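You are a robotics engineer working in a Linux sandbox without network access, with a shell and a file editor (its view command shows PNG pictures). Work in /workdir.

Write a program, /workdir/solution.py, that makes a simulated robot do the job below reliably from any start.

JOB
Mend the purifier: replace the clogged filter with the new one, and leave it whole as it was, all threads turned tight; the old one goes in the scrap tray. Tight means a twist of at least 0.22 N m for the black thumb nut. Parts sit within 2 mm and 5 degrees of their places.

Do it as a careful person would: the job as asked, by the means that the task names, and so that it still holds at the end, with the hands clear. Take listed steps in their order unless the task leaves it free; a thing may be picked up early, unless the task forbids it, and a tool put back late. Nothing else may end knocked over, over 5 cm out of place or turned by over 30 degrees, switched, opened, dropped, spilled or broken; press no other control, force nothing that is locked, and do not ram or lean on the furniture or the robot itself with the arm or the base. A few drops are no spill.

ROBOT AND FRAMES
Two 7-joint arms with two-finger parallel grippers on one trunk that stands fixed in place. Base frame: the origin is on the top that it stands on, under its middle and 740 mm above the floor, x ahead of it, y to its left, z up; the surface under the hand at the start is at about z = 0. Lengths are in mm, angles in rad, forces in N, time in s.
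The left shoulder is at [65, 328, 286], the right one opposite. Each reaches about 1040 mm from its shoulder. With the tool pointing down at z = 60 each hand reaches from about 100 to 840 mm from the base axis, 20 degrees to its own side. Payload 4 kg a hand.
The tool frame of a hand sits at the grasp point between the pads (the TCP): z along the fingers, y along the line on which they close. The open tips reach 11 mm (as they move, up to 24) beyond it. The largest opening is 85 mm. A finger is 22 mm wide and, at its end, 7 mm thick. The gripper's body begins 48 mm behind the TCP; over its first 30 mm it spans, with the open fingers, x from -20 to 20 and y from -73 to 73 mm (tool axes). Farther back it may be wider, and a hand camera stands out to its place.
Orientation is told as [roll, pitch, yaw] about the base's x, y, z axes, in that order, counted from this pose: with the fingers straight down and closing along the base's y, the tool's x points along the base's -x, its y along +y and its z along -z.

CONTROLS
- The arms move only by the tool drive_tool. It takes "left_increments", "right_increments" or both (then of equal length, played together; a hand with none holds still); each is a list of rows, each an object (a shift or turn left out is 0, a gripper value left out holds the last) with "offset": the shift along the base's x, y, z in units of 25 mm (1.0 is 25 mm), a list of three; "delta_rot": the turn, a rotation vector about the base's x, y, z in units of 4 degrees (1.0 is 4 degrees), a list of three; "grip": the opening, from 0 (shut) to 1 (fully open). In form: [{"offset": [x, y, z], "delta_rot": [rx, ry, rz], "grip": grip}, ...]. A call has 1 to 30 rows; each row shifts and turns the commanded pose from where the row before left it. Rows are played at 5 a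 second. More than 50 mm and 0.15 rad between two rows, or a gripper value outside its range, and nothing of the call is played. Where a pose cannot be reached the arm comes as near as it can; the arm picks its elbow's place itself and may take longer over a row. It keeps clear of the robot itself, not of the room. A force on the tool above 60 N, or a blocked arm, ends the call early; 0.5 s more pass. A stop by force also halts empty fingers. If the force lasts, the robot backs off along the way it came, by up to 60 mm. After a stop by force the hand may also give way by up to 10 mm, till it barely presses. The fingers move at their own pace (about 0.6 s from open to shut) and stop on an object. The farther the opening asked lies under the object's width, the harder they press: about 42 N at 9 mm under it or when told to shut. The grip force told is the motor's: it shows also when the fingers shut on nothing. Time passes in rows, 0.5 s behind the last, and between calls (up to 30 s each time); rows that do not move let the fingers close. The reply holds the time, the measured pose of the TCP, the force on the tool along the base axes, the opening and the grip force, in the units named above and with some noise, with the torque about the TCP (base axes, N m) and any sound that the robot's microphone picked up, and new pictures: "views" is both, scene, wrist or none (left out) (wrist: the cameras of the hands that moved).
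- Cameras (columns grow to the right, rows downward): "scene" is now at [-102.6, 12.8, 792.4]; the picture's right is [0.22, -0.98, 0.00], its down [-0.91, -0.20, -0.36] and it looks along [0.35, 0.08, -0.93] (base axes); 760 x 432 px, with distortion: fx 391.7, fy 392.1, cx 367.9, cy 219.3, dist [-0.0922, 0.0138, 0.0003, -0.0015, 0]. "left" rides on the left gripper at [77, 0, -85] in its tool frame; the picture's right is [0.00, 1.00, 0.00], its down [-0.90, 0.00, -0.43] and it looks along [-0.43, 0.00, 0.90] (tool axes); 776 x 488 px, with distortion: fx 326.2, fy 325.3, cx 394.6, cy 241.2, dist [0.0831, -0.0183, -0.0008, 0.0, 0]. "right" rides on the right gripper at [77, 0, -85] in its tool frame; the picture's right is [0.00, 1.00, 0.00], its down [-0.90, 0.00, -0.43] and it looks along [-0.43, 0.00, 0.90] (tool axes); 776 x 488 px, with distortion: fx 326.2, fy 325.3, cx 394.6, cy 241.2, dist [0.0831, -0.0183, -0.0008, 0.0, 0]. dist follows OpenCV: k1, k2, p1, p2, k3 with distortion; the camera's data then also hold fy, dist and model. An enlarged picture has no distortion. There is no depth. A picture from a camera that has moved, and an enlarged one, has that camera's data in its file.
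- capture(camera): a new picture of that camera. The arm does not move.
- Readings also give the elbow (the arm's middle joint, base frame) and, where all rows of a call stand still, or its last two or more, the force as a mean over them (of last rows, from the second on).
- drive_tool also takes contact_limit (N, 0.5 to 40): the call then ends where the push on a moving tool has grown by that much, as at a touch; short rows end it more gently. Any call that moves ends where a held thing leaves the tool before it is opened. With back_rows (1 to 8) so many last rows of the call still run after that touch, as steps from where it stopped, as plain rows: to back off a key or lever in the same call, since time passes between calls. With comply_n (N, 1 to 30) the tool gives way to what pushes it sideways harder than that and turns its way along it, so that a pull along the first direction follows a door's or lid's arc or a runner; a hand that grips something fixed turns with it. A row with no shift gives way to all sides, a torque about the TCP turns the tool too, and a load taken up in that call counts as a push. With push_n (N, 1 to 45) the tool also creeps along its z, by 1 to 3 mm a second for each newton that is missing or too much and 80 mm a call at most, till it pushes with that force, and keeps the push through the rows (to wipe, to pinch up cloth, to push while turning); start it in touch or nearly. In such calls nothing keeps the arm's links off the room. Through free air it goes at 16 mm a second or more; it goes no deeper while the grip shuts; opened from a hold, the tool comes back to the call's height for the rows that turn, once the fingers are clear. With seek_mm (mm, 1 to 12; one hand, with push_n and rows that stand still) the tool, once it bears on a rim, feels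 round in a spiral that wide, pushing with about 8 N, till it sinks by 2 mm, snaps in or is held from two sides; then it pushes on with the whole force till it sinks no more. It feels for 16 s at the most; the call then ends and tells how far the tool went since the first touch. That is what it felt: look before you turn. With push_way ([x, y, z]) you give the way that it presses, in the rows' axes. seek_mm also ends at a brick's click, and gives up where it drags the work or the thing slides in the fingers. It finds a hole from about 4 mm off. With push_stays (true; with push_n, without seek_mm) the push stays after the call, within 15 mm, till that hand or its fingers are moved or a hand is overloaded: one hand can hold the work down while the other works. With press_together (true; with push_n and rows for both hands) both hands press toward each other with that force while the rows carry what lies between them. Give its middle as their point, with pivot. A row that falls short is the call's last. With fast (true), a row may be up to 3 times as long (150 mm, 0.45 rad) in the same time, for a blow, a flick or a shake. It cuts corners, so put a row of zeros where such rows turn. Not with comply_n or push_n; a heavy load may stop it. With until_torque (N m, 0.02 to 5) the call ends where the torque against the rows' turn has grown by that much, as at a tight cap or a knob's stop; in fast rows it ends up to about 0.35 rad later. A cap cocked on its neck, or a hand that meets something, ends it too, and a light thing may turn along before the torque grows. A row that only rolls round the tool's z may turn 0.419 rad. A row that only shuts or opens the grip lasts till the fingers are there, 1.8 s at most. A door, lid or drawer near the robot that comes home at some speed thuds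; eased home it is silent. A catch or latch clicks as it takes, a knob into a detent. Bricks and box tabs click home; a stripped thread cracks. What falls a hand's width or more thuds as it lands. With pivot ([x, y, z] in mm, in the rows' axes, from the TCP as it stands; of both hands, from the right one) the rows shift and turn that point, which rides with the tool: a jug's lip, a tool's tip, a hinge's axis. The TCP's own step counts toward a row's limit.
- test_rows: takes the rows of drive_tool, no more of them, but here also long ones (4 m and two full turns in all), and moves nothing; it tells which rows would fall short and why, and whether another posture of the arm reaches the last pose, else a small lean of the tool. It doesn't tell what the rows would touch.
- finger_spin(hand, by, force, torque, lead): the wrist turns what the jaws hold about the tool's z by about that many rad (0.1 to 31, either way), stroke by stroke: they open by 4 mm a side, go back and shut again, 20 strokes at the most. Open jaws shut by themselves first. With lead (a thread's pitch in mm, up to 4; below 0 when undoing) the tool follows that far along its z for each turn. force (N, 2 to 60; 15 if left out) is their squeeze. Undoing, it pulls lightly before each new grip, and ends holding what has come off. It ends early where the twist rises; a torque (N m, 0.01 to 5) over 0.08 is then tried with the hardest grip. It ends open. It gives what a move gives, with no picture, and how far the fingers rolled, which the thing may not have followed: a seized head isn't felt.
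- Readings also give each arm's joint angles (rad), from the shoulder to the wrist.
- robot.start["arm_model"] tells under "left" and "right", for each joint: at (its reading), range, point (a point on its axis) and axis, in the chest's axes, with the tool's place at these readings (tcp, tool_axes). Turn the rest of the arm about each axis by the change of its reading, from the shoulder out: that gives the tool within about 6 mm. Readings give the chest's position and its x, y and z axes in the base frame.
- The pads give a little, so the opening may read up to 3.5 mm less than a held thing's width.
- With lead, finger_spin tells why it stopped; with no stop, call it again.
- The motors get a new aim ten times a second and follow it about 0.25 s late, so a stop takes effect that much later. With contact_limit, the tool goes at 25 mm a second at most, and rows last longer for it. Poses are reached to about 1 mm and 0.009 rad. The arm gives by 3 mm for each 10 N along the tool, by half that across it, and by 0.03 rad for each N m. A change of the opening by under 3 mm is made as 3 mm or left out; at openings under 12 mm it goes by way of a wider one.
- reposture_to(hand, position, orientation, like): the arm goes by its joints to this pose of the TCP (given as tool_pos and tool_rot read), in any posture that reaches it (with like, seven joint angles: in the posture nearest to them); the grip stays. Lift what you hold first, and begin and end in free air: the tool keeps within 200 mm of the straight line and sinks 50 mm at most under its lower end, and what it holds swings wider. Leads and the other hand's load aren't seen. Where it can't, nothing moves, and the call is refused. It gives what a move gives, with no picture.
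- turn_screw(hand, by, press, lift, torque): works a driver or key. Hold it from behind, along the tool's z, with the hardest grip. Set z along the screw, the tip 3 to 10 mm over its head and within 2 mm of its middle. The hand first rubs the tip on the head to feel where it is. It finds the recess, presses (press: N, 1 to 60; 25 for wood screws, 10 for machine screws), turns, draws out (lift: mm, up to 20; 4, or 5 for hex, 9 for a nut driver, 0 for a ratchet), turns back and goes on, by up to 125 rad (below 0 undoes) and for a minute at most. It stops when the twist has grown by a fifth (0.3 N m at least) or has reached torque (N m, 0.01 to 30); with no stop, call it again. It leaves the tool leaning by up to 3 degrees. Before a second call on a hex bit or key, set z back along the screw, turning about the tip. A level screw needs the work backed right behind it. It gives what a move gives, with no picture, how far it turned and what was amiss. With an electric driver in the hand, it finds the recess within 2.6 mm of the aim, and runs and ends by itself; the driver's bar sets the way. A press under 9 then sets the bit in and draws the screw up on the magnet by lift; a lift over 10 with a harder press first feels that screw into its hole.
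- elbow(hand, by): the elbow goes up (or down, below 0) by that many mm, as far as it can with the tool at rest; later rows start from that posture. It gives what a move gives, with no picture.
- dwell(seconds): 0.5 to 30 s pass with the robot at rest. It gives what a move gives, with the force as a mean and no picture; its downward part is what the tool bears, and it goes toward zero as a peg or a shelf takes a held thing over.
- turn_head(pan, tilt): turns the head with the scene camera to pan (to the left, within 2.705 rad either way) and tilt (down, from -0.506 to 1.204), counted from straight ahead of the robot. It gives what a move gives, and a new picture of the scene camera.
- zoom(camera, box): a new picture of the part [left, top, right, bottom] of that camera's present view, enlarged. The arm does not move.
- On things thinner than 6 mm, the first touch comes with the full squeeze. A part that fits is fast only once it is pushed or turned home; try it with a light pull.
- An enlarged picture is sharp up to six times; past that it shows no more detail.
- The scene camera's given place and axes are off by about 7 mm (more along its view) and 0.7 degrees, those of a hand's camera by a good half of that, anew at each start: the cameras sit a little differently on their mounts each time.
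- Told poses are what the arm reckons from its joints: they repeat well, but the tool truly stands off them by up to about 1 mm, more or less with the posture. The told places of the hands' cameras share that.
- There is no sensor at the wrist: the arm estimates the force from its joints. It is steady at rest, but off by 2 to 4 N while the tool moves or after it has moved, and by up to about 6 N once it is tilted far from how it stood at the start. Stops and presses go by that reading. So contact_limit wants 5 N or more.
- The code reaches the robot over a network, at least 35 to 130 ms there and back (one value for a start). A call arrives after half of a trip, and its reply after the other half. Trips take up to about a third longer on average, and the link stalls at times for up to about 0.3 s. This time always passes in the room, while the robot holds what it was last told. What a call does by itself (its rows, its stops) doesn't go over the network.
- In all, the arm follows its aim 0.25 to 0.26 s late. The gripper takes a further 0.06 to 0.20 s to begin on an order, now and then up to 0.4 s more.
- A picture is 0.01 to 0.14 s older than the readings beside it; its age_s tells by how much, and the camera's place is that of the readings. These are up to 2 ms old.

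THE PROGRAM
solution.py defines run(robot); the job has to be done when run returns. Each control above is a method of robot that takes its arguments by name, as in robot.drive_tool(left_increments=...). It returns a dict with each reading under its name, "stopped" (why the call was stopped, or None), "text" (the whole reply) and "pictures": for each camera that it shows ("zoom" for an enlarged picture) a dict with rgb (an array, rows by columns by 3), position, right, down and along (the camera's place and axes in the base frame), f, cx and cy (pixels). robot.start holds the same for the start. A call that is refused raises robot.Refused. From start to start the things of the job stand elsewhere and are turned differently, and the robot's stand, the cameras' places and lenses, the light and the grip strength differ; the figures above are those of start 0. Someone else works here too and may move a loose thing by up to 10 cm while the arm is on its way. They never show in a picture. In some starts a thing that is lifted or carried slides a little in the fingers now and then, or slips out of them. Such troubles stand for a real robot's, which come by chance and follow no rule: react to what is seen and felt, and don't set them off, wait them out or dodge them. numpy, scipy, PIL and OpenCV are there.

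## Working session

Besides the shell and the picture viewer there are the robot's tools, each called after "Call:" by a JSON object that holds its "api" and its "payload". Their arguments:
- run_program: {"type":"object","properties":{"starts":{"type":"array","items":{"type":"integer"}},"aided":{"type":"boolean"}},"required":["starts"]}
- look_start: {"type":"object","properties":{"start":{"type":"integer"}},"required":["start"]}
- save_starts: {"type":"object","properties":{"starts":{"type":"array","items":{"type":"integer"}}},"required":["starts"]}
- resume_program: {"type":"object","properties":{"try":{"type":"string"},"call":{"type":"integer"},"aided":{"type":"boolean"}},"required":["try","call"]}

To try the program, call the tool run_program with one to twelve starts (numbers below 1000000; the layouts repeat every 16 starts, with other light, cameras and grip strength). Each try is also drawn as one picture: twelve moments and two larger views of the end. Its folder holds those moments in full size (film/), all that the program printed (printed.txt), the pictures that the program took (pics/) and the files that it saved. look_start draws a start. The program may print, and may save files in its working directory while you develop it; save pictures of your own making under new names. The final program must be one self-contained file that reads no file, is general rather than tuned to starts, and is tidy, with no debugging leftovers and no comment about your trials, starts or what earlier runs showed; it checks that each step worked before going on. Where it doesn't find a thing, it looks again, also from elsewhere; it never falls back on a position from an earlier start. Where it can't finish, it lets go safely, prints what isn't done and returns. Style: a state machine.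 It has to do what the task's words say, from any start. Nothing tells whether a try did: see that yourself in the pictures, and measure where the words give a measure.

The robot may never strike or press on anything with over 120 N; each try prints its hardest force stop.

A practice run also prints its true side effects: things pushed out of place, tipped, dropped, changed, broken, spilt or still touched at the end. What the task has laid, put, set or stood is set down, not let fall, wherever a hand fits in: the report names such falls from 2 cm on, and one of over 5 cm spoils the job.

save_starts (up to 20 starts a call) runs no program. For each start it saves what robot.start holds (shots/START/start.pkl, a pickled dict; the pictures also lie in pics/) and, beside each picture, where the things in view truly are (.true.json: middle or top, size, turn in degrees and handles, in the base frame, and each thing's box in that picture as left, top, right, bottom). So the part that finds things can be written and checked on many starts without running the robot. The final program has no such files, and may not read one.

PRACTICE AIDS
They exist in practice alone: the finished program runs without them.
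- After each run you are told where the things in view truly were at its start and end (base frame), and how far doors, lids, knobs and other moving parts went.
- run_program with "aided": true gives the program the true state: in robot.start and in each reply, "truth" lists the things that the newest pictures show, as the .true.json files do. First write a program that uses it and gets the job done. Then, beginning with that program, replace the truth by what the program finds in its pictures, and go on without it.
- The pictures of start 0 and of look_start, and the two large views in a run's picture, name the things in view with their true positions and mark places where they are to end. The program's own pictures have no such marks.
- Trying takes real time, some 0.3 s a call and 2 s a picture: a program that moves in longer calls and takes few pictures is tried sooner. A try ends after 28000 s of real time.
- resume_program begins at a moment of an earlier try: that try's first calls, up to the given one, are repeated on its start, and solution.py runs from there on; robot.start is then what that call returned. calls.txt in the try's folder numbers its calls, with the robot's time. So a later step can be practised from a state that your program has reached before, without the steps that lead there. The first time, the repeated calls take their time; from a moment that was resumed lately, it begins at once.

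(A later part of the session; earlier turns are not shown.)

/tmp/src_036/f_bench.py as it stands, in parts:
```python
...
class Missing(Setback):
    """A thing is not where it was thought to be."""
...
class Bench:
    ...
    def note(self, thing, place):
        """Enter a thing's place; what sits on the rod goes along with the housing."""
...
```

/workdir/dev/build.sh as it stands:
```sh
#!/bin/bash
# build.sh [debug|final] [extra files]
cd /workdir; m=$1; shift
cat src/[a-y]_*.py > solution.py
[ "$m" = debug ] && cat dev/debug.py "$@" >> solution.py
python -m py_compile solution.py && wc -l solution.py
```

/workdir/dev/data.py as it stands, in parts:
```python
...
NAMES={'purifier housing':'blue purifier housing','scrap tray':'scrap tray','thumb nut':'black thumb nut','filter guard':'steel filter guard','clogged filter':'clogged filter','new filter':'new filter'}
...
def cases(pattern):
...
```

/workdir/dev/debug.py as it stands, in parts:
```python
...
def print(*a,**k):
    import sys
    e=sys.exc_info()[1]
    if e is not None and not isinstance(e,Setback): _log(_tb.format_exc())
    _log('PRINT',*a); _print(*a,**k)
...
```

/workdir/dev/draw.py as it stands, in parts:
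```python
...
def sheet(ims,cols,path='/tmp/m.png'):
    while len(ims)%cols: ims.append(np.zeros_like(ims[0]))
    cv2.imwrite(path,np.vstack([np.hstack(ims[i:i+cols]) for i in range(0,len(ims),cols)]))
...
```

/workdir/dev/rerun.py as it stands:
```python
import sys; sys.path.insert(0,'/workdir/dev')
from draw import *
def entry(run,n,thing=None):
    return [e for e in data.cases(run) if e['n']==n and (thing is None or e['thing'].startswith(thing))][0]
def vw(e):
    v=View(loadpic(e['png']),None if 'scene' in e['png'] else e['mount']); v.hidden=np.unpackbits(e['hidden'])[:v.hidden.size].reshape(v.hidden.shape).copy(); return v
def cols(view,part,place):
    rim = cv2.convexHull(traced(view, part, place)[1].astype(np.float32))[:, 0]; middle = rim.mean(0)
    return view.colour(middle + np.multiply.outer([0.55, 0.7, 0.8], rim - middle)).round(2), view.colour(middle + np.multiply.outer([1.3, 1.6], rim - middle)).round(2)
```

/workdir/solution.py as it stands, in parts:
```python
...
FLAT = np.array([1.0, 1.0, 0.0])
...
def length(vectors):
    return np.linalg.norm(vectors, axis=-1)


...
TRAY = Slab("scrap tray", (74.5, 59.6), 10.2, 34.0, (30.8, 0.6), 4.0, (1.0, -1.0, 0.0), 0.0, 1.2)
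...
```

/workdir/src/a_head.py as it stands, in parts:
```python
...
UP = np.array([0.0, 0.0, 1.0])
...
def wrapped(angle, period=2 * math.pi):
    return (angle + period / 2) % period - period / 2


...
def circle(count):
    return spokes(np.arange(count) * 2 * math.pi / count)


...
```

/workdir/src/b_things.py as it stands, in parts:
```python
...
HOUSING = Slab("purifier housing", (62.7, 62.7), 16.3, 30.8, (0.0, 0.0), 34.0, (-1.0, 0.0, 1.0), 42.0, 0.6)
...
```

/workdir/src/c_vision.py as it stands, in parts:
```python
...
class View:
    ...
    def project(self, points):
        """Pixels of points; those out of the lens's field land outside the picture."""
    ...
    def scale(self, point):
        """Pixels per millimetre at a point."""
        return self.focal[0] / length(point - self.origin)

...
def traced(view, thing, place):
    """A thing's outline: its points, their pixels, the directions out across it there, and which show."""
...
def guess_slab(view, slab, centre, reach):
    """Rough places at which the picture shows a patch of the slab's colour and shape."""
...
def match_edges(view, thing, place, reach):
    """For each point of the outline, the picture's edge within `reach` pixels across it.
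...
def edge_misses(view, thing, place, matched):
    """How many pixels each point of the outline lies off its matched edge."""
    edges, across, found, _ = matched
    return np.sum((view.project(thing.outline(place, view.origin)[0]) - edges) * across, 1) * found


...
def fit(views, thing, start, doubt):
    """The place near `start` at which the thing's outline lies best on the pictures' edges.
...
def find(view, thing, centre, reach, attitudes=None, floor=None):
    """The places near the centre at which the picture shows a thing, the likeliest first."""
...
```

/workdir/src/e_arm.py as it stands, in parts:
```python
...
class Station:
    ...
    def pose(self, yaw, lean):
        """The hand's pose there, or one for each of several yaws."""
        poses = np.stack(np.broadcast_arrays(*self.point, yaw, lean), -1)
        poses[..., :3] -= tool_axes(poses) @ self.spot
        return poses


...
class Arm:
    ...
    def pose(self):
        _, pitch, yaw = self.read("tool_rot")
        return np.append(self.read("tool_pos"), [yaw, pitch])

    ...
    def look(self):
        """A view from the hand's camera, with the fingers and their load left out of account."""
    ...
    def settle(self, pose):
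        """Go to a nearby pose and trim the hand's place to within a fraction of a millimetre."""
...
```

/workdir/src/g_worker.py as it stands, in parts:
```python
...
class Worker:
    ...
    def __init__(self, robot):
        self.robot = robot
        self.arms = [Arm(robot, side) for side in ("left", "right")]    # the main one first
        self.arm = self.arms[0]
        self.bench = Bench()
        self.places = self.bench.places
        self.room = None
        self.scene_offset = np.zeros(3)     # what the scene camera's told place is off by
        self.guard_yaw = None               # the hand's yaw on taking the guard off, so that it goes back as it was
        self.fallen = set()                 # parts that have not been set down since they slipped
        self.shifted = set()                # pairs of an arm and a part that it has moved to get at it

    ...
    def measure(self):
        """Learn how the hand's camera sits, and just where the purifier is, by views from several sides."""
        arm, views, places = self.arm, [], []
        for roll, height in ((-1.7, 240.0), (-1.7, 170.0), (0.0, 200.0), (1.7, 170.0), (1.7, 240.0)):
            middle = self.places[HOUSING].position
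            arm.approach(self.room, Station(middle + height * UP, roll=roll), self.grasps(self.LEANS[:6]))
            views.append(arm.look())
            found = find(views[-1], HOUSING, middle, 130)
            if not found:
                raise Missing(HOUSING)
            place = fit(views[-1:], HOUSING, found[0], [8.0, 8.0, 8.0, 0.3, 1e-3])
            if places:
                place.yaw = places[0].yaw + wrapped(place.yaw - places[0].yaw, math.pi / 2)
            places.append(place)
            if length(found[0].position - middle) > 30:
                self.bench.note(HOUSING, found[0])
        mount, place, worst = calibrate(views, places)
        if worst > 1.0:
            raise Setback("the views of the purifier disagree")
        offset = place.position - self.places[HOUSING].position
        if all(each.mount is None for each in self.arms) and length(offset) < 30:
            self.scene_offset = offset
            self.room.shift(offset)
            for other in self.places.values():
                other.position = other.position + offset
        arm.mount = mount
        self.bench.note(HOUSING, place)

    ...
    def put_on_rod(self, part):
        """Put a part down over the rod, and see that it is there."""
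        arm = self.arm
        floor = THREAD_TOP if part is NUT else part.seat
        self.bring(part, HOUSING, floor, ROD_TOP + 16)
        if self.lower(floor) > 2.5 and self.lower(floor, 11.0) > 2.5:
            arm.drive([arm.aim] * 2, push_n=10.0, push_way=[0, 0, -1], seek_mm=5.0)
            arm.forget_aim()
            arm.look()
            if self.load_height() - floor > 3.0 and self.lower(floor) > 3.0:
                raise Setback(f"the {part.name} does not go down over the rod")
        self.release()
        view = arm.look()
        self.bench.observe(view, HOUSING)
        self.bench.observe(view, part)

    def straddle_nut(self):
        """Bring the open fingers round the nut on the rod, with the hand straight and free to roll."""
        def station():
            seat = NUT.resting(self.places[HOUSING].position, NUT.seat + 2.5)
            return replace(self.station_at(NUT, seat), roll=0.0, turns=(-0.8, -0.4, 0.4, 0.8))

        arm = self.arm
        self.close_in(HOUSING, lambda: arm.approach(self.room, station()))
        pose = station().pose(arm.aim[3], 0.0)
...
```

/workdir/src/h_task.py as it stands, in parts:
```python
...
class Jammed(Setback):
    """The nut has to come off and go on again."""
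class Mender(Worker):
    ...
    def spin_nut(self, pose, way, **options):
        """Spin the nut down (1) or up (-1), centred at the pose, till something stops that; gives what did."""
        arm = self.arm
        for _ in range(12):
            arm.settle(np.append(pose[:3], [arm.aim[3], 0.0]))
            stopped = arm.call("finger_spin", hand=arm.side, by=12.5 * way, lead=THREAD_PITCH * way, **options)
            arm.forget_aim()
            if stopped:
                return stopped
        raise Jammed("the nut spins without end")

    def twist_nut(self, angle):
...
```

```bash
cd /workdir && cat dev/draw.py dev/data.py; dev/build.sh final; cat > /tmp/h.py <<'E'
import sys; sys.path.insert(0,'/workdir/dev')
from rerun import *
ims=[]
for a in sys.argv[1:]:
    run,n=a.split(':'); e=entry('runs/'+run,int(n),'purif'); th=HOUSING; v=vw(e); t=e['all'][data.NAMES[th.name]]; im=np.clip(cv2.imread(e['png'])*1.0,0,255).astype(np.uint8); im[v.hidden>0]//=2
    gs=guess_slab(v,th,e['centre'],e['reach'])
    p=fit([v],th,gs[0],[8,8,v.height_doubt,.3,1e-3])
    print(a,len(gs),gs[0].position,p.position.round(1),round(p.yaw,2),round(p.support,2))
    c=v.project(p.position+30*UP); h=int(v.scale(p.position)*120); k=200/h; M=np.array([[k,0,200-k*c[0]],[0,k,200-k*c[1]]]); im=cv2.warpAffine(im,M,(400,400),flags=cv2.INTER_CUBIC)
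    sl=max(1,th.roughness*v.scale(p.position)); m=match_edges(v,th,p,2.5+2*(sl-1)); miss=edge_misses(v,th,p,m); px=traced(v,th,p)[1]
    for q,f,s,ms in zip(px,m[2],m[3],miss):
        if s: cv2.circle(im,tuple((M@[*q,1]).round().astype(int).tolist()),2,(0,0,255) if not f else (0,255,0) if abs(ms)<sl else (0,255,255),-1)
    cv2.putText(im,a,(2,14),0,0.5,(0,255,0),1); ims.append(im)
sheet(ims,3)
E
grep -n "FIND purifier.*sup 0.[67]" runs/04*/log.txt -B1 | grep capt | cut -c1-60; python /tmp/h.py 041_start41:15 041_start41:18 041_start41:24
```

```text
import sys; sys.path.insert(0,'/workdir/dev')
from cand import *
def crop(e,v,items,half=None,size=300,at=None,label=''):
    im=cv2.imread(e['png']); th=items[0][0]
    at=items[0][1].position if at is None else at
    c=v.project(at); half=half or max(25,v.scale(at)*(110 if th.tint else th.radius*2.2))
    k=size/2/half; M=np.array([[k,0,size/2-k*c[0]],[0,k,size/2-k*c[1]]])
    out=cv2.warpAffine(im,M,(size,size),flags=cv2.INTER_CUBIC); out=np.clip(out*1.25,0,255).astype(np.uint8)
    for th,p,col in items:
        _,px,_,seen=traced(v,th,p)
        for q in px[seen]: cv2.circle(out,tuple((M@[*q,1]).round().astype(int).tolist()),1,col,-1)
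    cv2.putText(out,e['png'][5:].replace('pics/','').replace('start','')[:-4]+' '+label,(2,12),0,0.42,(0,255,0),1)
    return out
def sheet(ims,cols,path='/tmp/m.png'):
    while len(ims)%cols: ims.append(np.zeros_like(ims[0]))
    cv2.imwrite(path,np.vstack([np.hstack(ims[i:i+cols]) for i in range(0,len(ims),cols)]))
def P(c): return Place(*c[:4])
# builds a list of cases: picture, thing, search centre, truth
import glob,pickle,json,numpy as np
NAMES={'purifier housing':'blue purifier housing','scrap tray':'scrap tray','thumb nut':'black thumb nut','filter guard':'steel filter guard','clogged filter':'clogged filter','new filter':'new filter'}
def cams(d):
    out=[]
    for j in sorted(glob.glob(d+'/pics/*.json')):
        if j.endswith('.true.json') or 'zoom' in j: continue
        out.append((j[:-5]+'.png',np.array(json.load(open(j))['position'])))
    return out
def cases(pattern):
    C=[]
    for f in sorted(glob.glob(pattern+'/finds.pkl')):
        d=f[:-10]; P=cams(d)
        for e in pickle.load(open(f,'rb')):
            m=[(abs(int(p.split('/')[-1][:3])-e['n']),p) for p,c in P if np.abs(c-e['cam']).max()<0.06]
            if not m: continue
            e['png']=min(m)[1]; C.append(e)
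    return C
if __name__=='__main__':
    C=cases('runs/021_*')+cases('runs/023_*')
    from collections import Counter
    print(Counter((e['thing'],'scene' in e['png'],e.get('held',False),e['truth'] is not None) for e in C))
    print({k:v for k,v in C[5].items() if k!='hidden'})
    print(open(glob.glob('shots/0/pics/*scene.true.json')[0]).read()[:900])
1809 solution.py
runs/040_start15/log.txt-20-15 capt H[72 187]z0y-111 F[228 1
runs/040_start15/log.txt-403-306 capt H[77 188]z0y-113 F[77 
runs/040_start15/log.txt-565-427 capt H[77 188]z0y-113 F[77 
runs/040_start15/log.txt-602-454 capt H[79 190]z0y-113 F[79 
runs/040_start2/log.txt-206-155 capt H[186 73]z0y-77 F[186 7
runs/041_start38/log.txt-127-100 capt H[207 57]z0y-123 F[49 
runs/041_start41/log.txt-34-24 capt H[212 95]z0y-96 F[83 226
runs/041_start41/log.txt-66-49 capt H[212 95]z0y-96 F[83 226
runs/041_start41/log.txt-297-210 capt H[213 95]z0y-96 F[212 
runs/041_start45/log.txt-35-28 capt H[159 -130]z0y100 F[6 -2
runs/041_start45/log.txt-269-192 capt H[156 -131]z0y100 F[15
runs/041_start47/log.txt-24-19 capt H[72 187]z0y-111 F[228 1
runs/041_start47/log.txt-54-43 capt H[72 187]z0y-111 F[228 1
runs/041_start47/log.txt-280-203 capt H[74 188]z0y-112 F[74 
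runs/041_start47/log.txt-338-253 capt H[73 192]z0y-114 F[73 
041_start41:15 2 [203.44187459  95.06130011   0.        ] [204.4  93.3   3.5] 1.46 0.81
041_start41:18 2 [203.44187459  95.06130011   0.        ] [202.7  93.9   3. ] 1.46 0.45
041_start41:24 2 [203.44187459  95.06130011   0.        ] [204.7  93.6   3.2] 1.46 0.62
```

View /tmp/m.png

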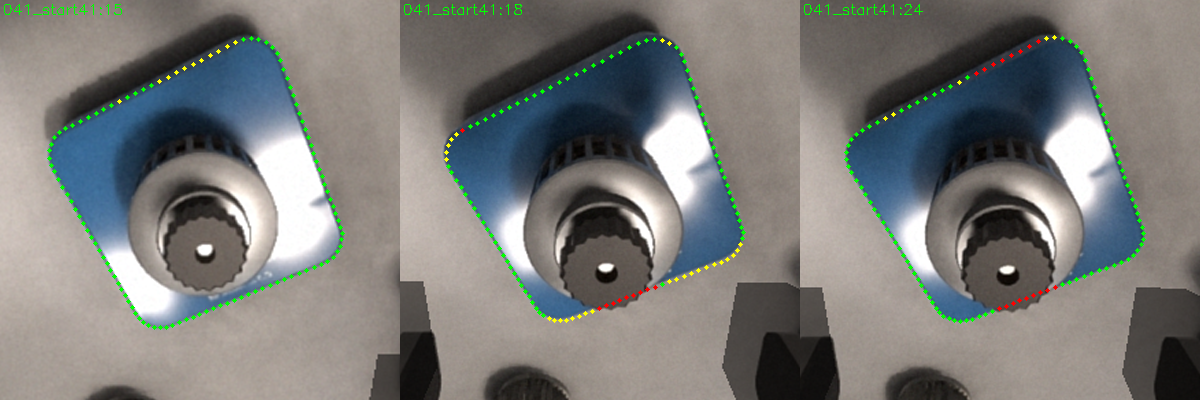

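```bash
cd /workdir && cat > /tmp/sl.py <<'E'
import sys; sys.path.insert(0,'/workdir/dev')
from rerun import *
import solution as S
C=[e for pat in sys.argv[1:] for e in data.cases(pat) if e['thing'] in('purifier housing','scrap tray') and e['reach']>0]
print(len(C))
good=[];bad=[]
for e in C:
    th=HOUSING if 'purif' in e['thing'] else TRAY
    t=e['truth']
    if t is None: continue
    v=vw(e)
    for g in guess_slab(v,th,e['centre'],e['reach']):
        p=fit([v],th,g,[8,8,v.height_doubt,.3,1e-3])
        sight=p.position-v.origin; pos=v.origin+sight*(g.position-v.origin)[2]/sight[2]
        err=length((pos-np.array(t['centre']))*FLAT)
        (good if err<25 else bad).append((round(p.support,2),e['png'],e['n'],th.name[:5],round(err,1),e['mount'] is not None))
good.sort(); bad.sort(reverse=True)
print(len(good),len(bad))
for x in good[:14]: print('G',x)
for x in bad[:14]: print('B',x)
E
time python /tmp/sl.py 'runs/041*' 'runs/039*' 'runs/038*'
```

```text
336
316 529
G (np.float64(0.45), 'runs/041_start41/pics/022_right.png', 18, 'purif', np.float64(10.3), False)
G (np.float64(0.61), 'runs/041_start47/pics/052_right.png', 43, 'purif', np.float64(1.2), True)
G (np.float64(0.62), 'runs/039_start15/pics/019_right.png', 15, 'purif', np.float64(7.3), False)
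G (np.float64(0.62), 'runs/041_start41/pics/029_right.png', 24, 'purif', np.float64(8.4), False)
G (np.float64(0.63), 'runs/041_start34/pics/119_right.png', 103, 'scrap', np.float64(0.8), True)
G (np.float64(0.65), 'runs/038_start13/pics/009_scene.png', 7, 'purif', np.float64(11.9), False)
G (np.float64(0.67), 'runs/039_start13/pics/009_scene.png', 7, 'purif', np.float64(11.8), False)
G (np.float64(0.67), 'runs/041_start47/pics/227_right.png', 203, 'purif', np.float64(1.4), True)
G (np.float64(0.68), 'runs/039_start6/pics/019_right.png', 15, 'purif', np.float64(4.6), False)
G (np.float64(0.71), 'runs/041_start45/pics/034_left.png', 28, 'purif', np.float64(3.0), False)
G (np.float64(0.74), 'runs/038_start12/pics/349_left.png', 320, 'purif', np.float64(10.4), True)
G (np.float64(0.74), 'runs/039_start13/pics/233_left.png', 209, 'purif', np.float64(1.3), True)
G (np.float64(0.74), 'runs/041_start38/pics/119_right.png', 100, 'purif', np.float64(0.6), True)
G (np.float64(0.76), 'runs/039_start13/pics/103_left.png', 87, 'purif', np.float64(1.1), True)
B (np.float64(0.38), 'runs/041_start43/pics/011_scene.png', 9, 'purif', np.float64(232.5), False)
B (np.float64(0.38), 'runs/038_start11/pics/009_scene.png', 7, 'purif', np.float64(243.8), False)
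B (np.float64(0.37), 'runs/039_start6/pics/009_scene.png', 7, 'purif', np.float64(466.0), False)
B (np.float64(0.35), 'runs/041_start38/pics/011_scene.png', 9, 'purif', np.float64(448.4), False)
B (np.float64(0.34), 'runs/041_start34/pics/011_scene.png', 9, 'purif', np.float64(420.3), False)
B (np.float64(0.33), 'runs/041_start43/pics/011_scene.png', 9, 'purif', np.float64(513.1), False)
B (np.float64(0.33), 'runs/038_start9/pics/009_scene.png', 7, 'purif', np.float64(331.2), False)
B (np.float64(0.32), 'runs/041_start43/pics/011_scene.png', 9, 'purif', np.float64(491.1), False)
B (np.float64(0.31), 'runs/041_start34/pics/011_scene.png', 9, 'purif', np.float64(394.4), False)
B (np.float64(0.29), 'runs/039_start6/pics/009_scene.png', 7, 'purif', np.float64(485.2), False)
B (np.float64(0.29), 'runs/038_start11/pics/009_scene.png', 7, 'purif', np.float64(520.4), False)
B (np.float64(0.28), 'runs/041_start41/pics/011_scene.png', 9, 'purif', np.float64(383.9), False)
B (np.float64(0.28), 'runs/039_start6/pics/036_right.png', 29, 'purif', np.float64(215.2), False)
B (np.float64(0.27), 'runs/041_start44/pics/011_scene.png', 9, 'purif', np.float64(251.0), False)
real	1m47.823s
user	1m45.562s
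sys	0m1.706s
```

```bash
cd /workdir && grep -n "=====\|PRINT\|finger\|STOP" runs/041_start47/log.txt | cut -c1-260; grep -n capt runs/041_start47/log.txt | awk '{print $1,$3,$4}' | tr '\n' ';'
```

```text
1:===== survey ['clogged filter', 'filter guard', 'thumb nut']
48:===== undo_nut ['clogged filter', 'filter guard', 'thumb nut']
76:63 t158 finger r by=-12.5 lead=-1.25 force=25.0 [72.4 187.1 121.2] [0 -0 -2.64] F [0.2 -0.2 0.4] Mz 0.14 gap 52.4 q7 -1.0 E [61 -67 614] -5.76  
78:65 t229 finger r by=-12.5 lead=-1.25 force=25.0 [73 186.8 122.2] [-0.01 -0.01 -2.64] F [-0.2 0 -0.6] Mz 0.16 gap 52.8 q7 -1.0 E [78 -70 616] -6.283  
80:67 t301 finger r by=-12.5 lead=-1.25 force=25.0 [73.3 187 121.9] [-0 -0.01 -2.66] F [0.3 0.1 0.2] Mz 0.02 gap 52.0 q7 -1.1 E [83 -68 614] -6.283  
82:69 t373 finger r by=-12.5 lead=-1.25 force=25.0 [73.2 187.4 120.7] [0 0 -2.66] F [1.2 0.3 0.9] Mz 0.0 gap 51.6 q7 -1.1 E [83 -67 613] -6.283  
84:71 t445 finger r by=-12.5 lead=-1.25 force=25.0 [73.8 188.1 120.9] [0.01 0 -2.67] F [0.7 0.4 -0.8] Mz 0.19 gap 51.6 q7 -1.1 E [86 -65 612] -6.283  
86:73 t516 finger r by=-12.5 lead=-1.25 force=25.0 [74.6 188.5 121.7] [0.01 -0 -2.67] F [0.7 -0.3 0.5] Mz 0.1 gap 51.6 q7 -1.1 E [88 -66 612] -6.283  
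88:75 t540 finger r by=-12.5 lead=-1.25 force=25.0 [73.8 188.1 125.3] [-0 0 -2.67] F [1.4 0.2 -0.9] Mz 0.08 gap 34.8 q7 -1.1 E [87 -70 615] -2.094 STOP it has come off its thread and is still held 
96:82 t549 drive_ r 13r contact_limit=7.0 [210.6 274.1 23.2] [0 0 -2.67] F [0.7 -0.6 2.2] Mz 0.14 gap 34.8 q7 -0.9 E [163 14 505]  STOP stopped in row 13 (right hand): the force on the tool changed by as much as was asked; the commanded pose now lies on the ro
103:===== lift_guard ['clogged filter', 'filter guard']
130:107 t580 drive_ r 12r contact_limit=7.0 [246.9 -145.3 33.5] [-0 -0 3.09] F [0 -0.7 1.4] Mz 0.09 gap 69.6 q7 -0.7 E [207 -185 652]  STOP stopped in row 11 (right hand): the force on the tool changed by as much as was asked; the commanded pose now lies on th
137:===== scrap_old_filter ['clogged filter']
162:128 t608 drive_ r 16r contact_limit=7.0 [138.2 -23.2 37.1] [0 0.02 -2.67] F [0.3 -0.2 2.1] Mz 0.03 gap 54.8 q7 -1.0 E [127 -122 645]  STOP stopped in row 16 (right hand): the force on the tool changed by as much as was asked; the commanded pose now lies on
169:===== fit_new_filter []
192:147 t634 drive_ r 23r contact_limit=7.0 [74.6 188.9 66.3] [-0 0 -2.67] F [0.1 -1 3] Mz 0.09 gap 56.0 q7 -1.2 E [96 -41 590]  STOP stopped in row 22 (right hand): the force on the tool changed by as much as was asked; the commanded pose now lies on the row'
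201:===== fit_guard ['new filter']
229:171 t665 drive_ r 23r contact_limit=7.0 [75 189.5 68.5] [0 0 -2.67] F [-0.1 -0.6 0.6] Mz 0.13 gap 69.6 q7 -1.2 E [96 -42 590]  STOP stopped in row 23 (right hand): the force on the tool changed by as much as was asked; the commanded pose now lies on the ro
238:===== fit_nut ['new filter', 'filter guard']
267:196 t694 drive_ r 11r contact_limit=7.0 [75.2 188.8 124.2] [-0 0 -2.67] F [1.3 -0.1 1.7] Mz 0.09 gap 34.8 q7 -1.2 E [95 -69 614]  STOP stopped in row 10 (right hand): the force on the tool changed by as much as was asked; the commanded pose now lies on the
276:===== run_nut_down ['new filter', 'filter guard', 'thumb nut']
287:208 t768 finger r by=12.5 lead=1.25 force=12.0 torque=0.08 [74.4 188.6 117.2] [0.01 0.01 1.69] F [-0.4 0.2 0.9] Mz 0.12 gap 51.6 q7 -2.8 E [18 -60 606] 7.679  
292:213 t830 finger r by=12.5 lead=1.25 force=12.0 torque=0.08 [74 188.7 119.2] [0.01 0.01 1.69] F [0.5 1 -0.1] Mz 0.04 gap 51.6 q7 -2.8 E [15 -61 606] 6.283  
296:217 t898 finger r by=12.5 lead=1.25 force=12.0 torque=0.08 [74.1 189.4 118.8] [0 0.01 1.7] F [1.1 0.2 -1] Mz 0.02 gap 51.6 q7 -2.7 E [12 -60 605] 6.301  
298:219 t959 finger r by=12.5 lead=1.25 force=12.0 torque=0.08 [74 189.6 118.6] [0.01 0.01 1.7] F [0.6 -0.1 -0.5] Mz 0.14 gap 52.0 q7 -2.7 E [12 -60 605] 6.283  
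301:222 t1021 finger r by=12.5 lead=1.25 force=12.0 torque=0.08 [74.2 190.5 118.2] [0.01 0.01 1.7] F [0.5 0.8 0.3] Mz 0.14 gap 52.0 q7 -2.7 E [12 -58 604] 6.283  
303:224 t1079 finger r by=12.5 lead=1.25 force=12.0 torque=0.08 [74.2 190.3 119.4] [0 0 2.13] F [-0.6 0.1 0] Mz 0.07 gap 52.0 q7 -2.4 E [29 -62 608] 4.311 STOP the twist at the wrist rose to the torque asked for 
309:===== tighten ['new filter', 'filter guard', 'thumb nut']
342:PRINT The thumb nut took a twist of about 0.52 N m.
343:===== withdraw ['new filter', 'filter guard', 'thumb nut']
345:PRINT The purifier is mended.
20:16 H[72 187]z0y-111;24:19 H[72 187]z0y-111;29:23 H[72 187]z0y-111;37:30 H[72 187]z0y-111;45:37 H[72 187]z0y-111;54:43 H[72 187]z0y-111;93:80 H[74 188]z0y-112;100:85 H[74 188]z0y-112;107:89 H[74 188]z0y-112;114:94 H[74 188]z0y-112;127:105 H[74 188]z0y-112;134:110 H[74 188]z0y-112;142:115 H[74 188]z0y-112;146:117 H[74 188]z0y-112;157:126 H[74 188]z0y-112;166:131 H[74 188]z0y-112;173:135 H[74 188]z0y-112;177:137 H[74 188]z0y-112;187:145 H[74 188]z0y-112;196:150 H[74 188]z0y-112;206:155 H[74 188]z0y-112;211:158 H[74 188]z0y-112;221:166 H[74 188]z0y-112;233:174 H[74 188]z0y-112;243:179 H[74 188]z0y-112;248:182 H[74 188]z0y-112;259:191 H[74 188]z0y-112;271:199 H[74 188]z0y-112;280:203 H[74 188]z0y-112;305:226 H[74 191]z0y-112;313:230 H[74 191]z0y-112;338:253 H[73 192]z0y-114;
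```

```bash
cd /workdir && python - <<'E'
import sys; sys.path.insert(0,'/workdir/dev'); from ed import Ed
with Ed('src/g_worker.py') as e:
    e.rep('''            views.append(arm.look())
            found = find(views[-1], HOUSING, middle, 130)
            if not found:
                raise Missing(HOUSING)
            place = fit(views[-1:], HOUSING, found[0], [8.0, 8.0, 8.0, 0.3, 1e-3])
            if places:
                place.yaw = places[0].yaw + wrapped(place.yaw - places[0].yaw, math.pi / 2)
            places.append(place)
            if length(found[0].position - middle) > 30:
                self.bench.note(HOUSING, found[0])
''','''            view = arm.look()
            for found in find(view, HOUSING, middle, 130)[:1]:
                place = fit([view], HOUSING, found, [8.0, 8.0, 8.0, 0.3, 1e-3])
                if places:
                    place.yaw = places[0].yaw + wrapped(place.yaw - places[0].yaw, math.pi / 2)
                views.append(view)
                places.append(place)
                if length(found.position - middle) > 30:
                    self.bench.note(HOUSING, found)
        if len(views) < 4:
            raise Missing(HOUSING)
''')
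with Ed('src/h_task.py') as e:
    e.rep('''        arm = self.arm
        for _ in range(12):
            arm.settle(np.append(pose[:3], [arm.aim[3], 0.0]))
''','''        arm, rolled = self.arm, 0.0
        while rolled < 100:
            arm.settle(np.append(pose[:3], [arm.aim[3], 0.0]))
''')
    e.rep('''                return stopped
        raise Jammed("the nut spins without end")''','''                return stopped
            rolled += max(abs(arm.reading["fingers rolled"]), 3.0)
        raise Jammed("the nut spins without end")''')
E
dev/build.sh debug; cat dev/show.sh
```

```text
1890 solution.py
#!/bin/bash
for d in "$@"; do echo "## $d $(grep -cE '^[0-9]' $d/log.txt) calls"; grep -E "PRINT|REFUSED|Traceback|Error|DROP|MAKEOUT|NEWS|STOP.*(limit|blocked)" $d/log.txt | sed 's/Setback while trying to/SB/' | cut -c1-${W:-170} | uniq | head -${N:-30}; done
```

Call:
{"api": "run_program", "payload": {"starts": [160,161,163,164,165,167,168,170], "aided": true}}

```text
start 160: the program ran to its end; ended at 685 s after 230 calls; force stops 0; side effects: none; picture: runs/042_start160/film.png
truly, at the start (base frame, mm): blue purifier housing middle [230.0, 61.0, 51.0], turned -73.0 degrees; new filter middle [209.0, 206.0, 20.0], turned 58.0 degrees; steel filter guard middle [230.0, 61.0, 62.0], turned -73.0 degrees; black thumb nut middle [230.0, 61.0, 99.0], turned -73.0 degrees; clogged filter middle [230.0, 61.0, 54.0], turned -73.0 degrees; scrap top [225.0, -160.0, 4.0], turned -54.0 degrees; leaflet middle [462.0, -80.0, 133.0], turned -82.0 degrees; scrap tray middle [225.0, -160.0, 18.0], turned -54.0 degrees; small white push button middle [303.0, 480.0, 18.0], turned -90.0 degrees; yellow push button middle [228.0, 445.0, 18.0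], turned -90.0 degrees; blue push button middle [228.0, 515.0, 18.0], turned -90.0 degrees
truly, at the end (base frame, mm): blue purifier housing middle [232.0, 62.0, 51.0], turned -73.0 degrees; new filter middle [232.0, 61.0, 54.0], turned 57.0 degrees; steel filter guard middle [232.0, 62.0, 62.0], turned -74.0 degrees; black thumb nut middle [232.0, 62.0, 99.0], turned -147.0 degrees; clogged filter middle [226.0, -160.0, 24.0], turned -73.0 degrees; scrap top [226.0, -160.0, 4.0], turned -54.0 degrees; leaflet middle [462.0, -80.0, 133.0], turned -82.0 degrees; scrap tray middle [226.0, -160.0, 18.0], turned -54.0 degrees
The thumb nut took a twist of about 0.57 N m.
The purifier is mended.

start 161: the program ran to its end; ended at 677 s after 223 calls; force stops 0; side effects: none; picture: runs/042_start161/film.png
truly, at the start (base frame, mm): blue purifier housing middle [182.0, 70.0, 51.0], turned -107.0 degrees; new filter middle [86.0, 211.0, 20.0], turned -39.0 degrees; steel filter guard middle [182.0, 70.0, 62.0], turned -107.0 degrees; black thumb nut middle [182.0, 70.0, 99.0], turned -107.0 degrees; scrap top [151.0, -155.0, 4.0], turned -107.0 degrees; leaflet middle [453.0, 84.0, 133.0], turned -74.0 degrees; small white push button middle [303.0, 530.0, 18.0], turned -90.0 degrees; scrap tray middle [151.0, -155.0, 18.0], turned -107.0 degrees; yellow push button middle [228.0, 495.0, 18.0], turned -90.0 degrees; leaflet middle [467.0, 770.0, 133.0], turned -90.0 degrees
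truly, at the end (base frame, mm): blue purifier housing middle [182.0, 70.0, 51.0], turned -107.0 degrees; new filter middle [181.0, 71.0, 54.0], turned -39.0 degrees; steel filter guard middle [182.0, 71.0, 62.0], turned -100.0 degrees; black thumb nut middle [182.0, 70.0, 99.0], turned -155.0 degrees; clogged filter middle [151.0, -155.0, 24.0], turned -107.0 degrees; scrap top [151.0, -155.0, 4.0], turned -107.0 degrees; leaflet middle [453.0, 84.0, 133.0], turned -74.0 degrees; scrap tray middle [151.0, -155.0, 18.0], turned -107.0 degrees
The thumb nut took a twist of about 0.46 N m.
The purifier is mended.

start 163: the program ran to its end; ended at 725 s after 262 calls; force stops 0; side effects: none; picture: runs/042_start163/film.png
truly, at the start (base frame, mm): blue purifier housing middle [160.0, 16.0, 51.0], turned -97.0 degrees; new filter middle [59.0, 190.0, 20.0], turned 125.0 degrees; steel filter guard middle [160.0, 16.0, 62.0], turned -97.0 degrees; black thumb nut middle [160.0, 16.0, 99.0], turned -97.0 degrees; scrap top [203.0, -193.0, 4.0], turned -84.0 degrees; leaflet middle [413.0, 155.0, 133.0], turned -103.0 degrees; small white push button middle [303.0, 480.0, 18.0], turned -90.0 degrees; yellow push button middle [228.0, 445.0, 18.0], turned -90.0 degrees; scrap tray middle [203.0, -193.0, 18.0], turned -84.0 degrees; blue push button middle [228.0, 515.0, 18.0], turned -90.0 degrees
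truly, at the end (base frame, mm): blue purifier housing middle [162.0, 17.0, 51.0], turned -98.0 degrees; new filter middle [161.0, 17.0, 54.0], turned 125.0 degrees; steel filter guard middle [161.0, 17.0, 62.0], turned -97.0 degrees; black thumb nut middle [162.0, 17.0, 99.0], turned 106.0 degrees; clogged filter middle [202.0, -194.0, 24.0], turned -179.0 degrees; scrap top [203.0, -193.0, 4.0], turned -84.0 degrees; scrap tray middle [203.0, -193.0, 18.0], turned -84.0 degrees; leaflet middle [413.0, 155.0, 133.0], turned -103.0 degrees
Setback while trying to put the thumb nut back: the thumb nut is not in sight
The thumb nut took a twist of about 0.47 N m.
The purifier is mended.

start 164: the program ran to its end; ended at 687 s after 236 calls; force stops 0; side effects: none; picture: runs/042_start164/film.png
truly, at the start (base frame, mm): blue purifier housing middle [226.0, 103.0, 51.0], turned -87.0 degrees; new filter middle [87.0, 199.0, 20.0], turned -90.0 degrees; steel filter guard middle [226.0, 103.0, 62.0], turned -87.0 degrees; black thumb nut middle [226.0, 103.0, 99.0], turned -87.0 degrees; clogged filter middle [226.0, 103.0, 54.0], turned -87.0 degrees; scrap top [181.0, -81.0, 4.0], turned -88.0 degrees; leaflet middle [460.0, 107.0, 133.0], turned -87.0 degrees; small white push button middle [303.0, 480.0, 18.0], turned -90.0 degrees; leaflet middle [467.0, 720.0, 133.0], turned -90.0 degrees; yellow push button middle [228.0, 445.0, 18.0], turned -90.0 degrees; scrap tray middle [181.0, -81.0, 18.0], turned -88.0 degrees; blue push button middle [228.0, 515.0, 18.0], turned -90.0 degrees
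truly, at the end (base frame, mm): blue purifier housing middle [225.0, 103.0, 51.0], turned -87.0 degrees; new filter middle [225.0, 103.0, 54.0], turned -90.0 degrees; steel filter guard middle [225.0, 103.0, 62.0], turned -87.0 degrees; black thumb nut middle [225.0, 103.0, 99.0], turned 151.0 degrees; clogged filter middle [181.0, -80.0, 24.0], turned -57.0 degrees; scrap top [181.0, -81.0, 4.0], turned -88.0 degrees; leaflet middle [460.0, 107.0, 133.0], turned -87.0 degrees; scrap tray middle [181.0, -81.0, 18.0], turned -88.0 degrees; yellow push button middle [228.0, 445.0, 18.0], turned -90.0 degrees
The thumb nut took a twist of about 0.57 N m.
The purifier is mended.

start 165: the program ran to its end; ended at 695 s after 228 calls; force stops 0; side effects: none; picture: runs/042_start165/film.png
truly, at the start (base frame, mm): blue purifier housing middle [252.0, 55.0, 51.0], turned -82.0 degrees; new filter middle [193.0, 205.0, 20.0], turned 17.0 degrees; steel filter guard middle [252.0, 55.0, 62.0], turned -82.0 degrees; black thumb nut middle [252.0, 55.0, 99.0], turned -82.0 degrees; clogged filter middle [252.0, 55.0, 54.0], turned -82.0 degrees; scrap top [68.0, -171.0, 4.0], turned -81.0 degrees; leaflet middle [440.0, 53.0, 133.0], turned -90.0 degrees; small white push button middle [303.0, 480.0, 18.0], turned -90.0 degrees; yellow push button middle [228.0, 445.0, 18.0], turned -90.0 degrees; leaflet middle [467.0, 720.0, 133.0], turned -90.0 degrees; blue push button middle [228.0, 515.0, 18.0], turned -90.0 degrees; scrap tray middle [68.0, -171.0, 18.0], turned -81.0 degrees
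truly, at the end (base frame, mm): blue purifier housing middle [254.0, 55.0, 51.0], turned -83.0 degrees; new filter middle [253.0, 55.0, 54.0], turned 14.0 degrees; steel filter guard middle [253.0, 55.0, 62.0], turned -83.0 degrees; black thumb nut middle [254.0, 55.0, 99.0], turned 155.0 degrees; clogged filter middle [68.0, -170.0, 24.0], turned -144.0 degrees; scrap top [68.0, -171.0, 4.0], turned -81.0 degrees; leaflet middle [440.0, 53.0, 133.0], turned -90.0 degrees; scrap tray middle [68.0, -171.0, 18.0], turned -81.0 degrees
The thumb nut took a twist of about 0.45 N m.
The purifier is mended.

start 167: the program ran to its end; ended at 729 s after 253 calls; force stops 0; side effects: none; picture: runs/042_start167/film.png
truly, at the start (base frame, mm): blue purifier housing middle [203.0, 77.0, 51.0], turned -117.0 degrees; new filter middle [69.0, 236.0, 20.0], turned 166.0 degrees; steel filter guard middle [203.0, 77.0, 62.0], turned -117.0 degrees; black thumb nut middle [203.0, 77.0, 99.0], turned -117.0 degrees; clogged filter middle [203.0, 77.0, 54.0], turned -117.0 degrees; scrap top [129.0, -114.0, 4.0], turned -95.0 degrees; leaflet middle [408.0, -4.0, 133.0], turned -90.0 degrees; small white push button middle [303.0, 480.0, 18.0], turned -90.0 degrees; leaflet middle [466.0, 720.0, 133.0], turned -90.0 degrees; yellow push button middle [228.0, 445.0, 18.0], turned -90.0 degrees; blue push button middle [228.0, 515.0, 18.0], turned -90.0 degrees; scrap tray middle [129.0, -114.0, 18.0], turned -95.0 degrees
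truly, at the end (base frame, mm): blue purifier housing middle [202.0, 78.0, 51.0], turned -117.0 degrees; new filter middle [203.0, 78.0, 54.0], turned 166.0 degrees; steel filter guard middle [203.0, 77.0, 62.0], turned -117.0 degrees; black thumb nut middle [202.0, 78.0, 99.0], turned -167.0 degrees; clogged filter middle [131.0, -114.0, 24.0], turned -136.0 degrees; scrap top [129.0, -114.0, 4.0], turned -95.0 degrees; leaflet middle [408.0, -4.0, 133.0], turned -90.0 degrees; scrap tray middle [129.0, -114.0, 18.0], turned -95.0 degrees; yellow push button middle [228.0, 445.0, 18.0], turned -90.0 degrees
Setback while trying to put the thumb nut back: the thumb nut has moved
The thumb nut took a twist of about 0.48 N m.
The purifier is mended.

start 168: the program ran to its end; ended at 728 s after 277 calls; force stops 0; side effects: none; picture: runs/042_start168/film.png
truly, at the start (base frame, mm): blue purifier housing middle [149.0, 144.0, 51.0], turned -88.0 degrees; new filter middle [271.0, 244.0, 20.0], turned 75.0 degrees; steel filter guard middle [149.0, 144.0, 62.0], turned -88.0 degrees; black thumb nut middle [149.0, 144.0, 99.0], turned -88.0 degrees; scrap top [134.0, -131.0, 4.0], turned -86.0 degrees; leaflet middle [396.0, -51.0, 133.0], turned -82.0 degrees; small white push button middle [303.0, 480.0, 18.0], turned -90.0 degrees; leaflet middle [467.0, 720.0, 133.0], turned -90.0 degrees; yellow push button middle [228.0, 445.0, 18.0], turned -90.0 degrees; blue push button middle [228.0, 515.0, 18.0], turned -90.0 degrees
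truly, at the end (base frame, mm): blue purifier housing middle [152.0, 144.0, 51.0], turned -89.0 degrees; new filter middle [152.0, 145.0, 54.0], turned 74.0 degrees; steel filter guard middle [152.0, 145.0, 62.0], turned -89.0 degrees; black thumb nut middle [152.0, 144.0, 99.0], turned -27.0 degrees; clogged filter middle [135.0, -131.0, 24.0], turned -13.0 degrees; scrap top [134.0, -131.0, 4.0], turned -86.0 degrees; leaflet middle [396.0, -51.0, 133.0], turned -82.0 degrees; scrap tray middle [134.0, -131.0, 18.0], turned -86.0 degrees; yellow push button middle [228.0, 445.0, 18.0], turned -90.0 degrees; small white push button middle [303.0, 480.0, 18.0], turned -90.0 degrees
The thumb nut took a twist of about 0.52 N m.
The purifier is mended.

start 170: the program ran to its end; ended at 674 s after 238 calls; force stops 0; side effects: none; picture: runs/042_start170/film.png
truly, at the start (base frame, mm): blue purifier housing middle [178.0, -104.0, 51.0], turned 69.0 degrees; new filter middle [183.0, -265.0, 20.0], turned 94.0 degrees; steel filter guard middle [178.0, -104.0, 62.0], turned 69.0 degrees; black thumb nut middle [178.0, -104.0, 99.0], turned 69.0 degrees; clogged filter middle [178.0, -104.0, 54.0], turned 69.0 degrees; scrap top [11.0, -148.0, 4.0], turned 83.0 degrees; red push button middle [102.0, -565.0, 18.0], turned 90.0 degrees
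truly, at the end (base frame, mm): blue purifier housing middle [177.0, -105.0, 51.0], turned 69.0 degrees; new filter middle [177.0, -105.0, 54.0], turned 94.0 degrees; steel filter guard middle [177.0, -105.0, 62.0], turned 69.0 degrees; black thumb nut middle [177.0, -105.0, 99.0], turned 21.0 degrees; clogged filter middle [11.0, -150.0, 24.0], turned 69.0 degrees; scrap top [11.0, -148.0, 4.0], turned 83.0 degrees; scrap tray middle [11.0, -148.0, 18.0], turned 83.0 degrees; leaflet middle [-190.0, -142.0, 133.0], turned 96.0 degrees
The thumb nut took a twist of about 0.53 N m.
The purifier is mended.
```

```bash
cd /workdir && grep "capt\|=====" runs/042_start161/log.txt | awk '{s=$1" "$2; for(i=3;i<=NF;i++) if($i ~ /^G\[/) s=s" "$i" "$(i+1); print s}' | tr '\n' ';'; echo; grep -n -B12 -A28 "PRINT Setback" runs/042_start163/log.txt | cut -c1-200; echo; grep -n -B14 -A6 "PRINT Setback" runs/042_start167/log.txt | cut -c1-200
```

```text
===== survey;15 capt G[182 70]z34y-107;18 capt G[182 70]z34y-107;22 capt G[182 70]z34y-107;28 capt G[182 70]z34y-107;31 capt G[182 70]z34y-107;===== undo_nut;35 capt G[182 70]z34y-107;65 capt G[182 70]z34y-107;70 capt G[182 70]z34y-107;===== lift_guard;73 capt G[182 70]z34y-107;75 capt G[182 70]z34y-107;86 capt G[304 -174]z131y-129;91 capt G[304 -174]z0y-129;===== scrap_old_filter;97 capt G[304 -174]z0y-129;101 capt G[304 -174]z0y-129;109 capt G[304 -174]z0y-129;117 capt G[304 -174]z0y-129;===== fit_new_filter;126 capt G[304 -174]z0y-129;128 capt G[304 -174]z0y-129;135 capt G[304 -174]z0y-129;140 capt G[304 -174]z0y-129;===== fit_guard;147 capt G[304 -174]z0y-129;149 capt G[304 -174]z0y-129;157 capt G[181 70]z131y-99;163 capt G[182 70]z34y-100;===== fit_nut;168 capt G[182 70]z34y-100;172 capt G[182 70]z34y-100;179 capt G[182 70]z34y-100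;184 capt G[182 70]z34y-100;===== run_nut_down;187 capt G[182 70]z34y-100;201 capt G[182 71]z34y-100;===== tighten;205 capt G[182 71]z34y-100;222 capt G[182 71]z34y-100;===== withdraw;
234-   RES observe 0.53
235-===== fit_nut ['new filter', 'filter guard']
236-172   test ok
237-173   test ok
238-174 t429 drive_ r 6r [178.3 146.8 164.3] [-0 -0 -1.03] F [0.6 0.8 1.1] Mz -0.04 gap 56.3 q7 0.6 E [161 -120 636]   
239-175 capt H[161 17]z0y-97 F[160 16]z34y126 G[160 17]z34y-97 N[179 147]z0y165 T[203 -193]z0y-84
240-   FIND thumb nut r16 [178.5 146.9 9] yaw -59 tilt 0 sup 0.89 n1 err [-0.5 -0.1 0] 0.3s
241-   RES observe 0.31
242-176 t431 drive_ r 7r [178.2 147 52] [0 -0 -1.03] F [0.6 -0.2 1.9] Mz -0.22 gap 56.3 q7 0.6 E [173 -65 592]   
243-177 capt H[161 17]z0y-97 F[160 16]z34y126 G[160 17]z34y-97 N[262 115]z0y163 T[203 -193]z0y-84
244-   FIND thumb nut r16 none err None 0.2s
245-   FIND thumb nut r130 none err None 0.8s
246:PRINT Setback while trying to put the thumb nut back: the thumb nut is not in sight
247-===== recover ['new filter', 'filter guard']
248-178 t433 drive_ r 1r [178.4 146.9 52.2] [0 -0 -1.03] F [0.5 -0.1 2.1] Mz -0.21 gap 68.4 q7 0.6 E [173 -65 593]   
249-179   test ok
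250-180 t435 drive_ r 7r [178.6 147 165.2] [0 -0 -1.03] F [1.6 0.7 -0.6] Mz -0.12 gap 68.4 q7 0.6 E [160 -121 637]   
251-===== search ['new filter', 'filter guard']
252-181 capt H[161 17]z0y-97 F[160 16]z34y126 G[160 17]z34y-97 N[262 115]z0y163 O[202 -194]z4y-179 T[203 -193]z0y-84
253-   FIND thumb nut r120 [261.1 114.4 9] yaw -0 tilt 0 sup 0.84 n2 err [-0.9 -0.6 0] 7.1s
254-182   test ok
255-183 t445 drive_ r 9r [222.7 130.1 173.2] [-0 0.18 -2.13] F [-0.9 0.2 -0.1] Mz -0.11 gap 85.3 q7 -0.3 E [115 -158 666]   
256-184 t447 drive_ r 9r [261.6 114.6 180.5] [-0 0.35 -3.12] F [-0.8 1.1 0.4] Mz -0.23 gap 85.3 q7 -1.3 E [42 -121 651]   
257-185 t448 elbow r by=400 [261.5 114.7 180.4] [-0 0.35 -3.12] F [0.1 0.9 1.2] Mz -0.05 gap 85.3 q7 -1.5 E [72 -130 656]   
258-186 capt H[161 17]z0y-97 F[160 16]z34y126 G[160 17]z34y-97 N[262 115]z0y163 O[202 -194]z4y-179 T[203 -193]z0y-84
259-187   test ok
260-188 t451 drive_ r 9r [218.4 104.9 180.7] [0 0.28 -2] F [2.6 1.5 1.5] Mz 0.03 gap 85.3 q7 -0.3 E [132 -207 682]   
261-189 t453 drive_ r 9r [175.2 94.4 180.8] [0 0.2 -0.9] F [1.1 -0.1 0.2] Mz -0.03 gap 85.3 q7 0.8 E [207 -213 662]   
262-190 t455 elbow r by=400 [174.8 94.4 180.7] [0 0.2 -0.9] F [2.2 -0.8 1.1] Mz -0.06 gap 85.3 q7 1.0 E [182 -206 669]   
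263-191 t457 drive_ r 8r [260.7 115.6 179.6] [-0 0 -0.5] F [-0.4 0.9 1.9] Mz -0.25 gap 85.3 q7 1.2 E [219 -159 636]   
264-192 t458 elbow r by=400 [260.4 115.6 180] [-0 0 -0.5] F [-0.4 0.4 1.6] Mz -0.2 gap 85.3 q7 1.4 E [191 -150 643]   
265-193 capt H[161 17]z0y-97 F[160 16]z34y126 G[160 17]z34y-97 N[262 115]z0y163 O[202 -194]z4y-179 T[203 -193]z0y-84
266-   MAKEOUT thumb nut [261 114 0] [262.1 114.5 9] yaw 5 tilt 0 sup 0.00 truth ([262.0, 115.0, 9.0], 0) 6.9s
267-===== fit_nut ['new filter', 'filter guard']
268-194   test ok
269-195   test ok
270-196 t466 drive_ r 4r [259.9 116.1 165.8] [-0 -0.18 -0.24] F [-0.7 0.7 0.9] Mz -0.23 gap 56.3 q7 1.4 E [170 -132 641]   
271-197 capt H[161 17]z0y-97 F[160 16]z34y126 G[160 17]z34y-97 N[262 115]z0y163 O[202 -194]z4y-179 T[203 -193]z0y-84
272-   FIND thumb nut r16 [261.8 114.8 9] yaw 5 tilt 0 sup 0.80 n1 err [-0.2 -0.2 0] 0.3s
273-   RES observe 0.33
274-198 t468 drive_ r 7r [259.7 115.8 51.6] [-0 -0.18 -0.24] F [0.7 1.1 0] Mz -0.11 gap 56.3 q7 1.3 E [187 -75 595]   

237-===== fit_nut ['new filter', 'filter guard']
238-174   test ok
239-175   test ok
240-176 t449 drive_ r 6r [209.1 126.6 164.7] [-0 0 -0.72] F [0.3 -0.7 0] Mz -0.08 gap 56.0 q7 1.1 E [148 -129 645]   
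241-177 t451 drive_ r 6r [213.6 218.1 164.8] [-0 0 -1.02] F [0 0 0.4] Mz 0.09 gap 56.0 q7 0.8 E [148 -63 599]   
242-178 capt H[204 77]z0y-118 F[205 77]z34y166 G[204 77]z34y-118 N[213 219]z0y-133 O[131 -114]z4y-136 T[129 -114]z0y-95
243-   FIND thumb nut r16 [213.4 218.7 9] yaw 32 tilt 0 sup 0.76 n2 err [0.4 -0.3 0] 0.3s
244-   RES observe 0.35
245-179 t453 drive_ r 7r [214.3 218.7 51.9] [-0 0 -1.02] F [0 0.3 0] Mz -0.07 gap 56.0 q7 0.8 E [158 -22 556]   
246-180 t454 drive_ r 1r [213.4 218.8 52.3] [-0 0 -1.02] F [0.4 -0.1 -0.1] Mz -0.01 gap 56.0 q7 0.8 E [157 -23 556]   
247-181 capt H[204 77]z0y-118 F[205 77]z34y166 G[204 77]z34y-118 N[173 258]z0y-135 O[131 -114]z4y-136 T[129 -114]z0y-95
248-   FIND thumb nut r16 none err None 0.3s
249-   FIND thumb nut r130 [174.7 257.3 9] yaw 32 tilt 0 sup 0.86 n4 err [1.7 -0.7 0] 0.8s
250-   RES observe 54.67
251:PRINT Setback while trying to put the thumb nut back: the thumb nut has moved
252-===== recover ['new filter', 'filter guard']
253-182 t456 drive_ r 1r [213.5 218.9 52.4] [0 0 -1.02] F [0.4 -0.7 0.5] Mz 0.03 gap 68.0 q7 0.8 E [155 -22 557]   
254-183   test ok
255-184 t459 drive_ r 7r [213.5 218.9 165.5] [0 0 -1.02] F [0.5 0.2 -0.5] Mz -0.02 gap 68.0 q7 0.8 E [142 -62 600]   
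256-===== fit_nut ['new filter', 'filter guard']
257-185   test ok
```

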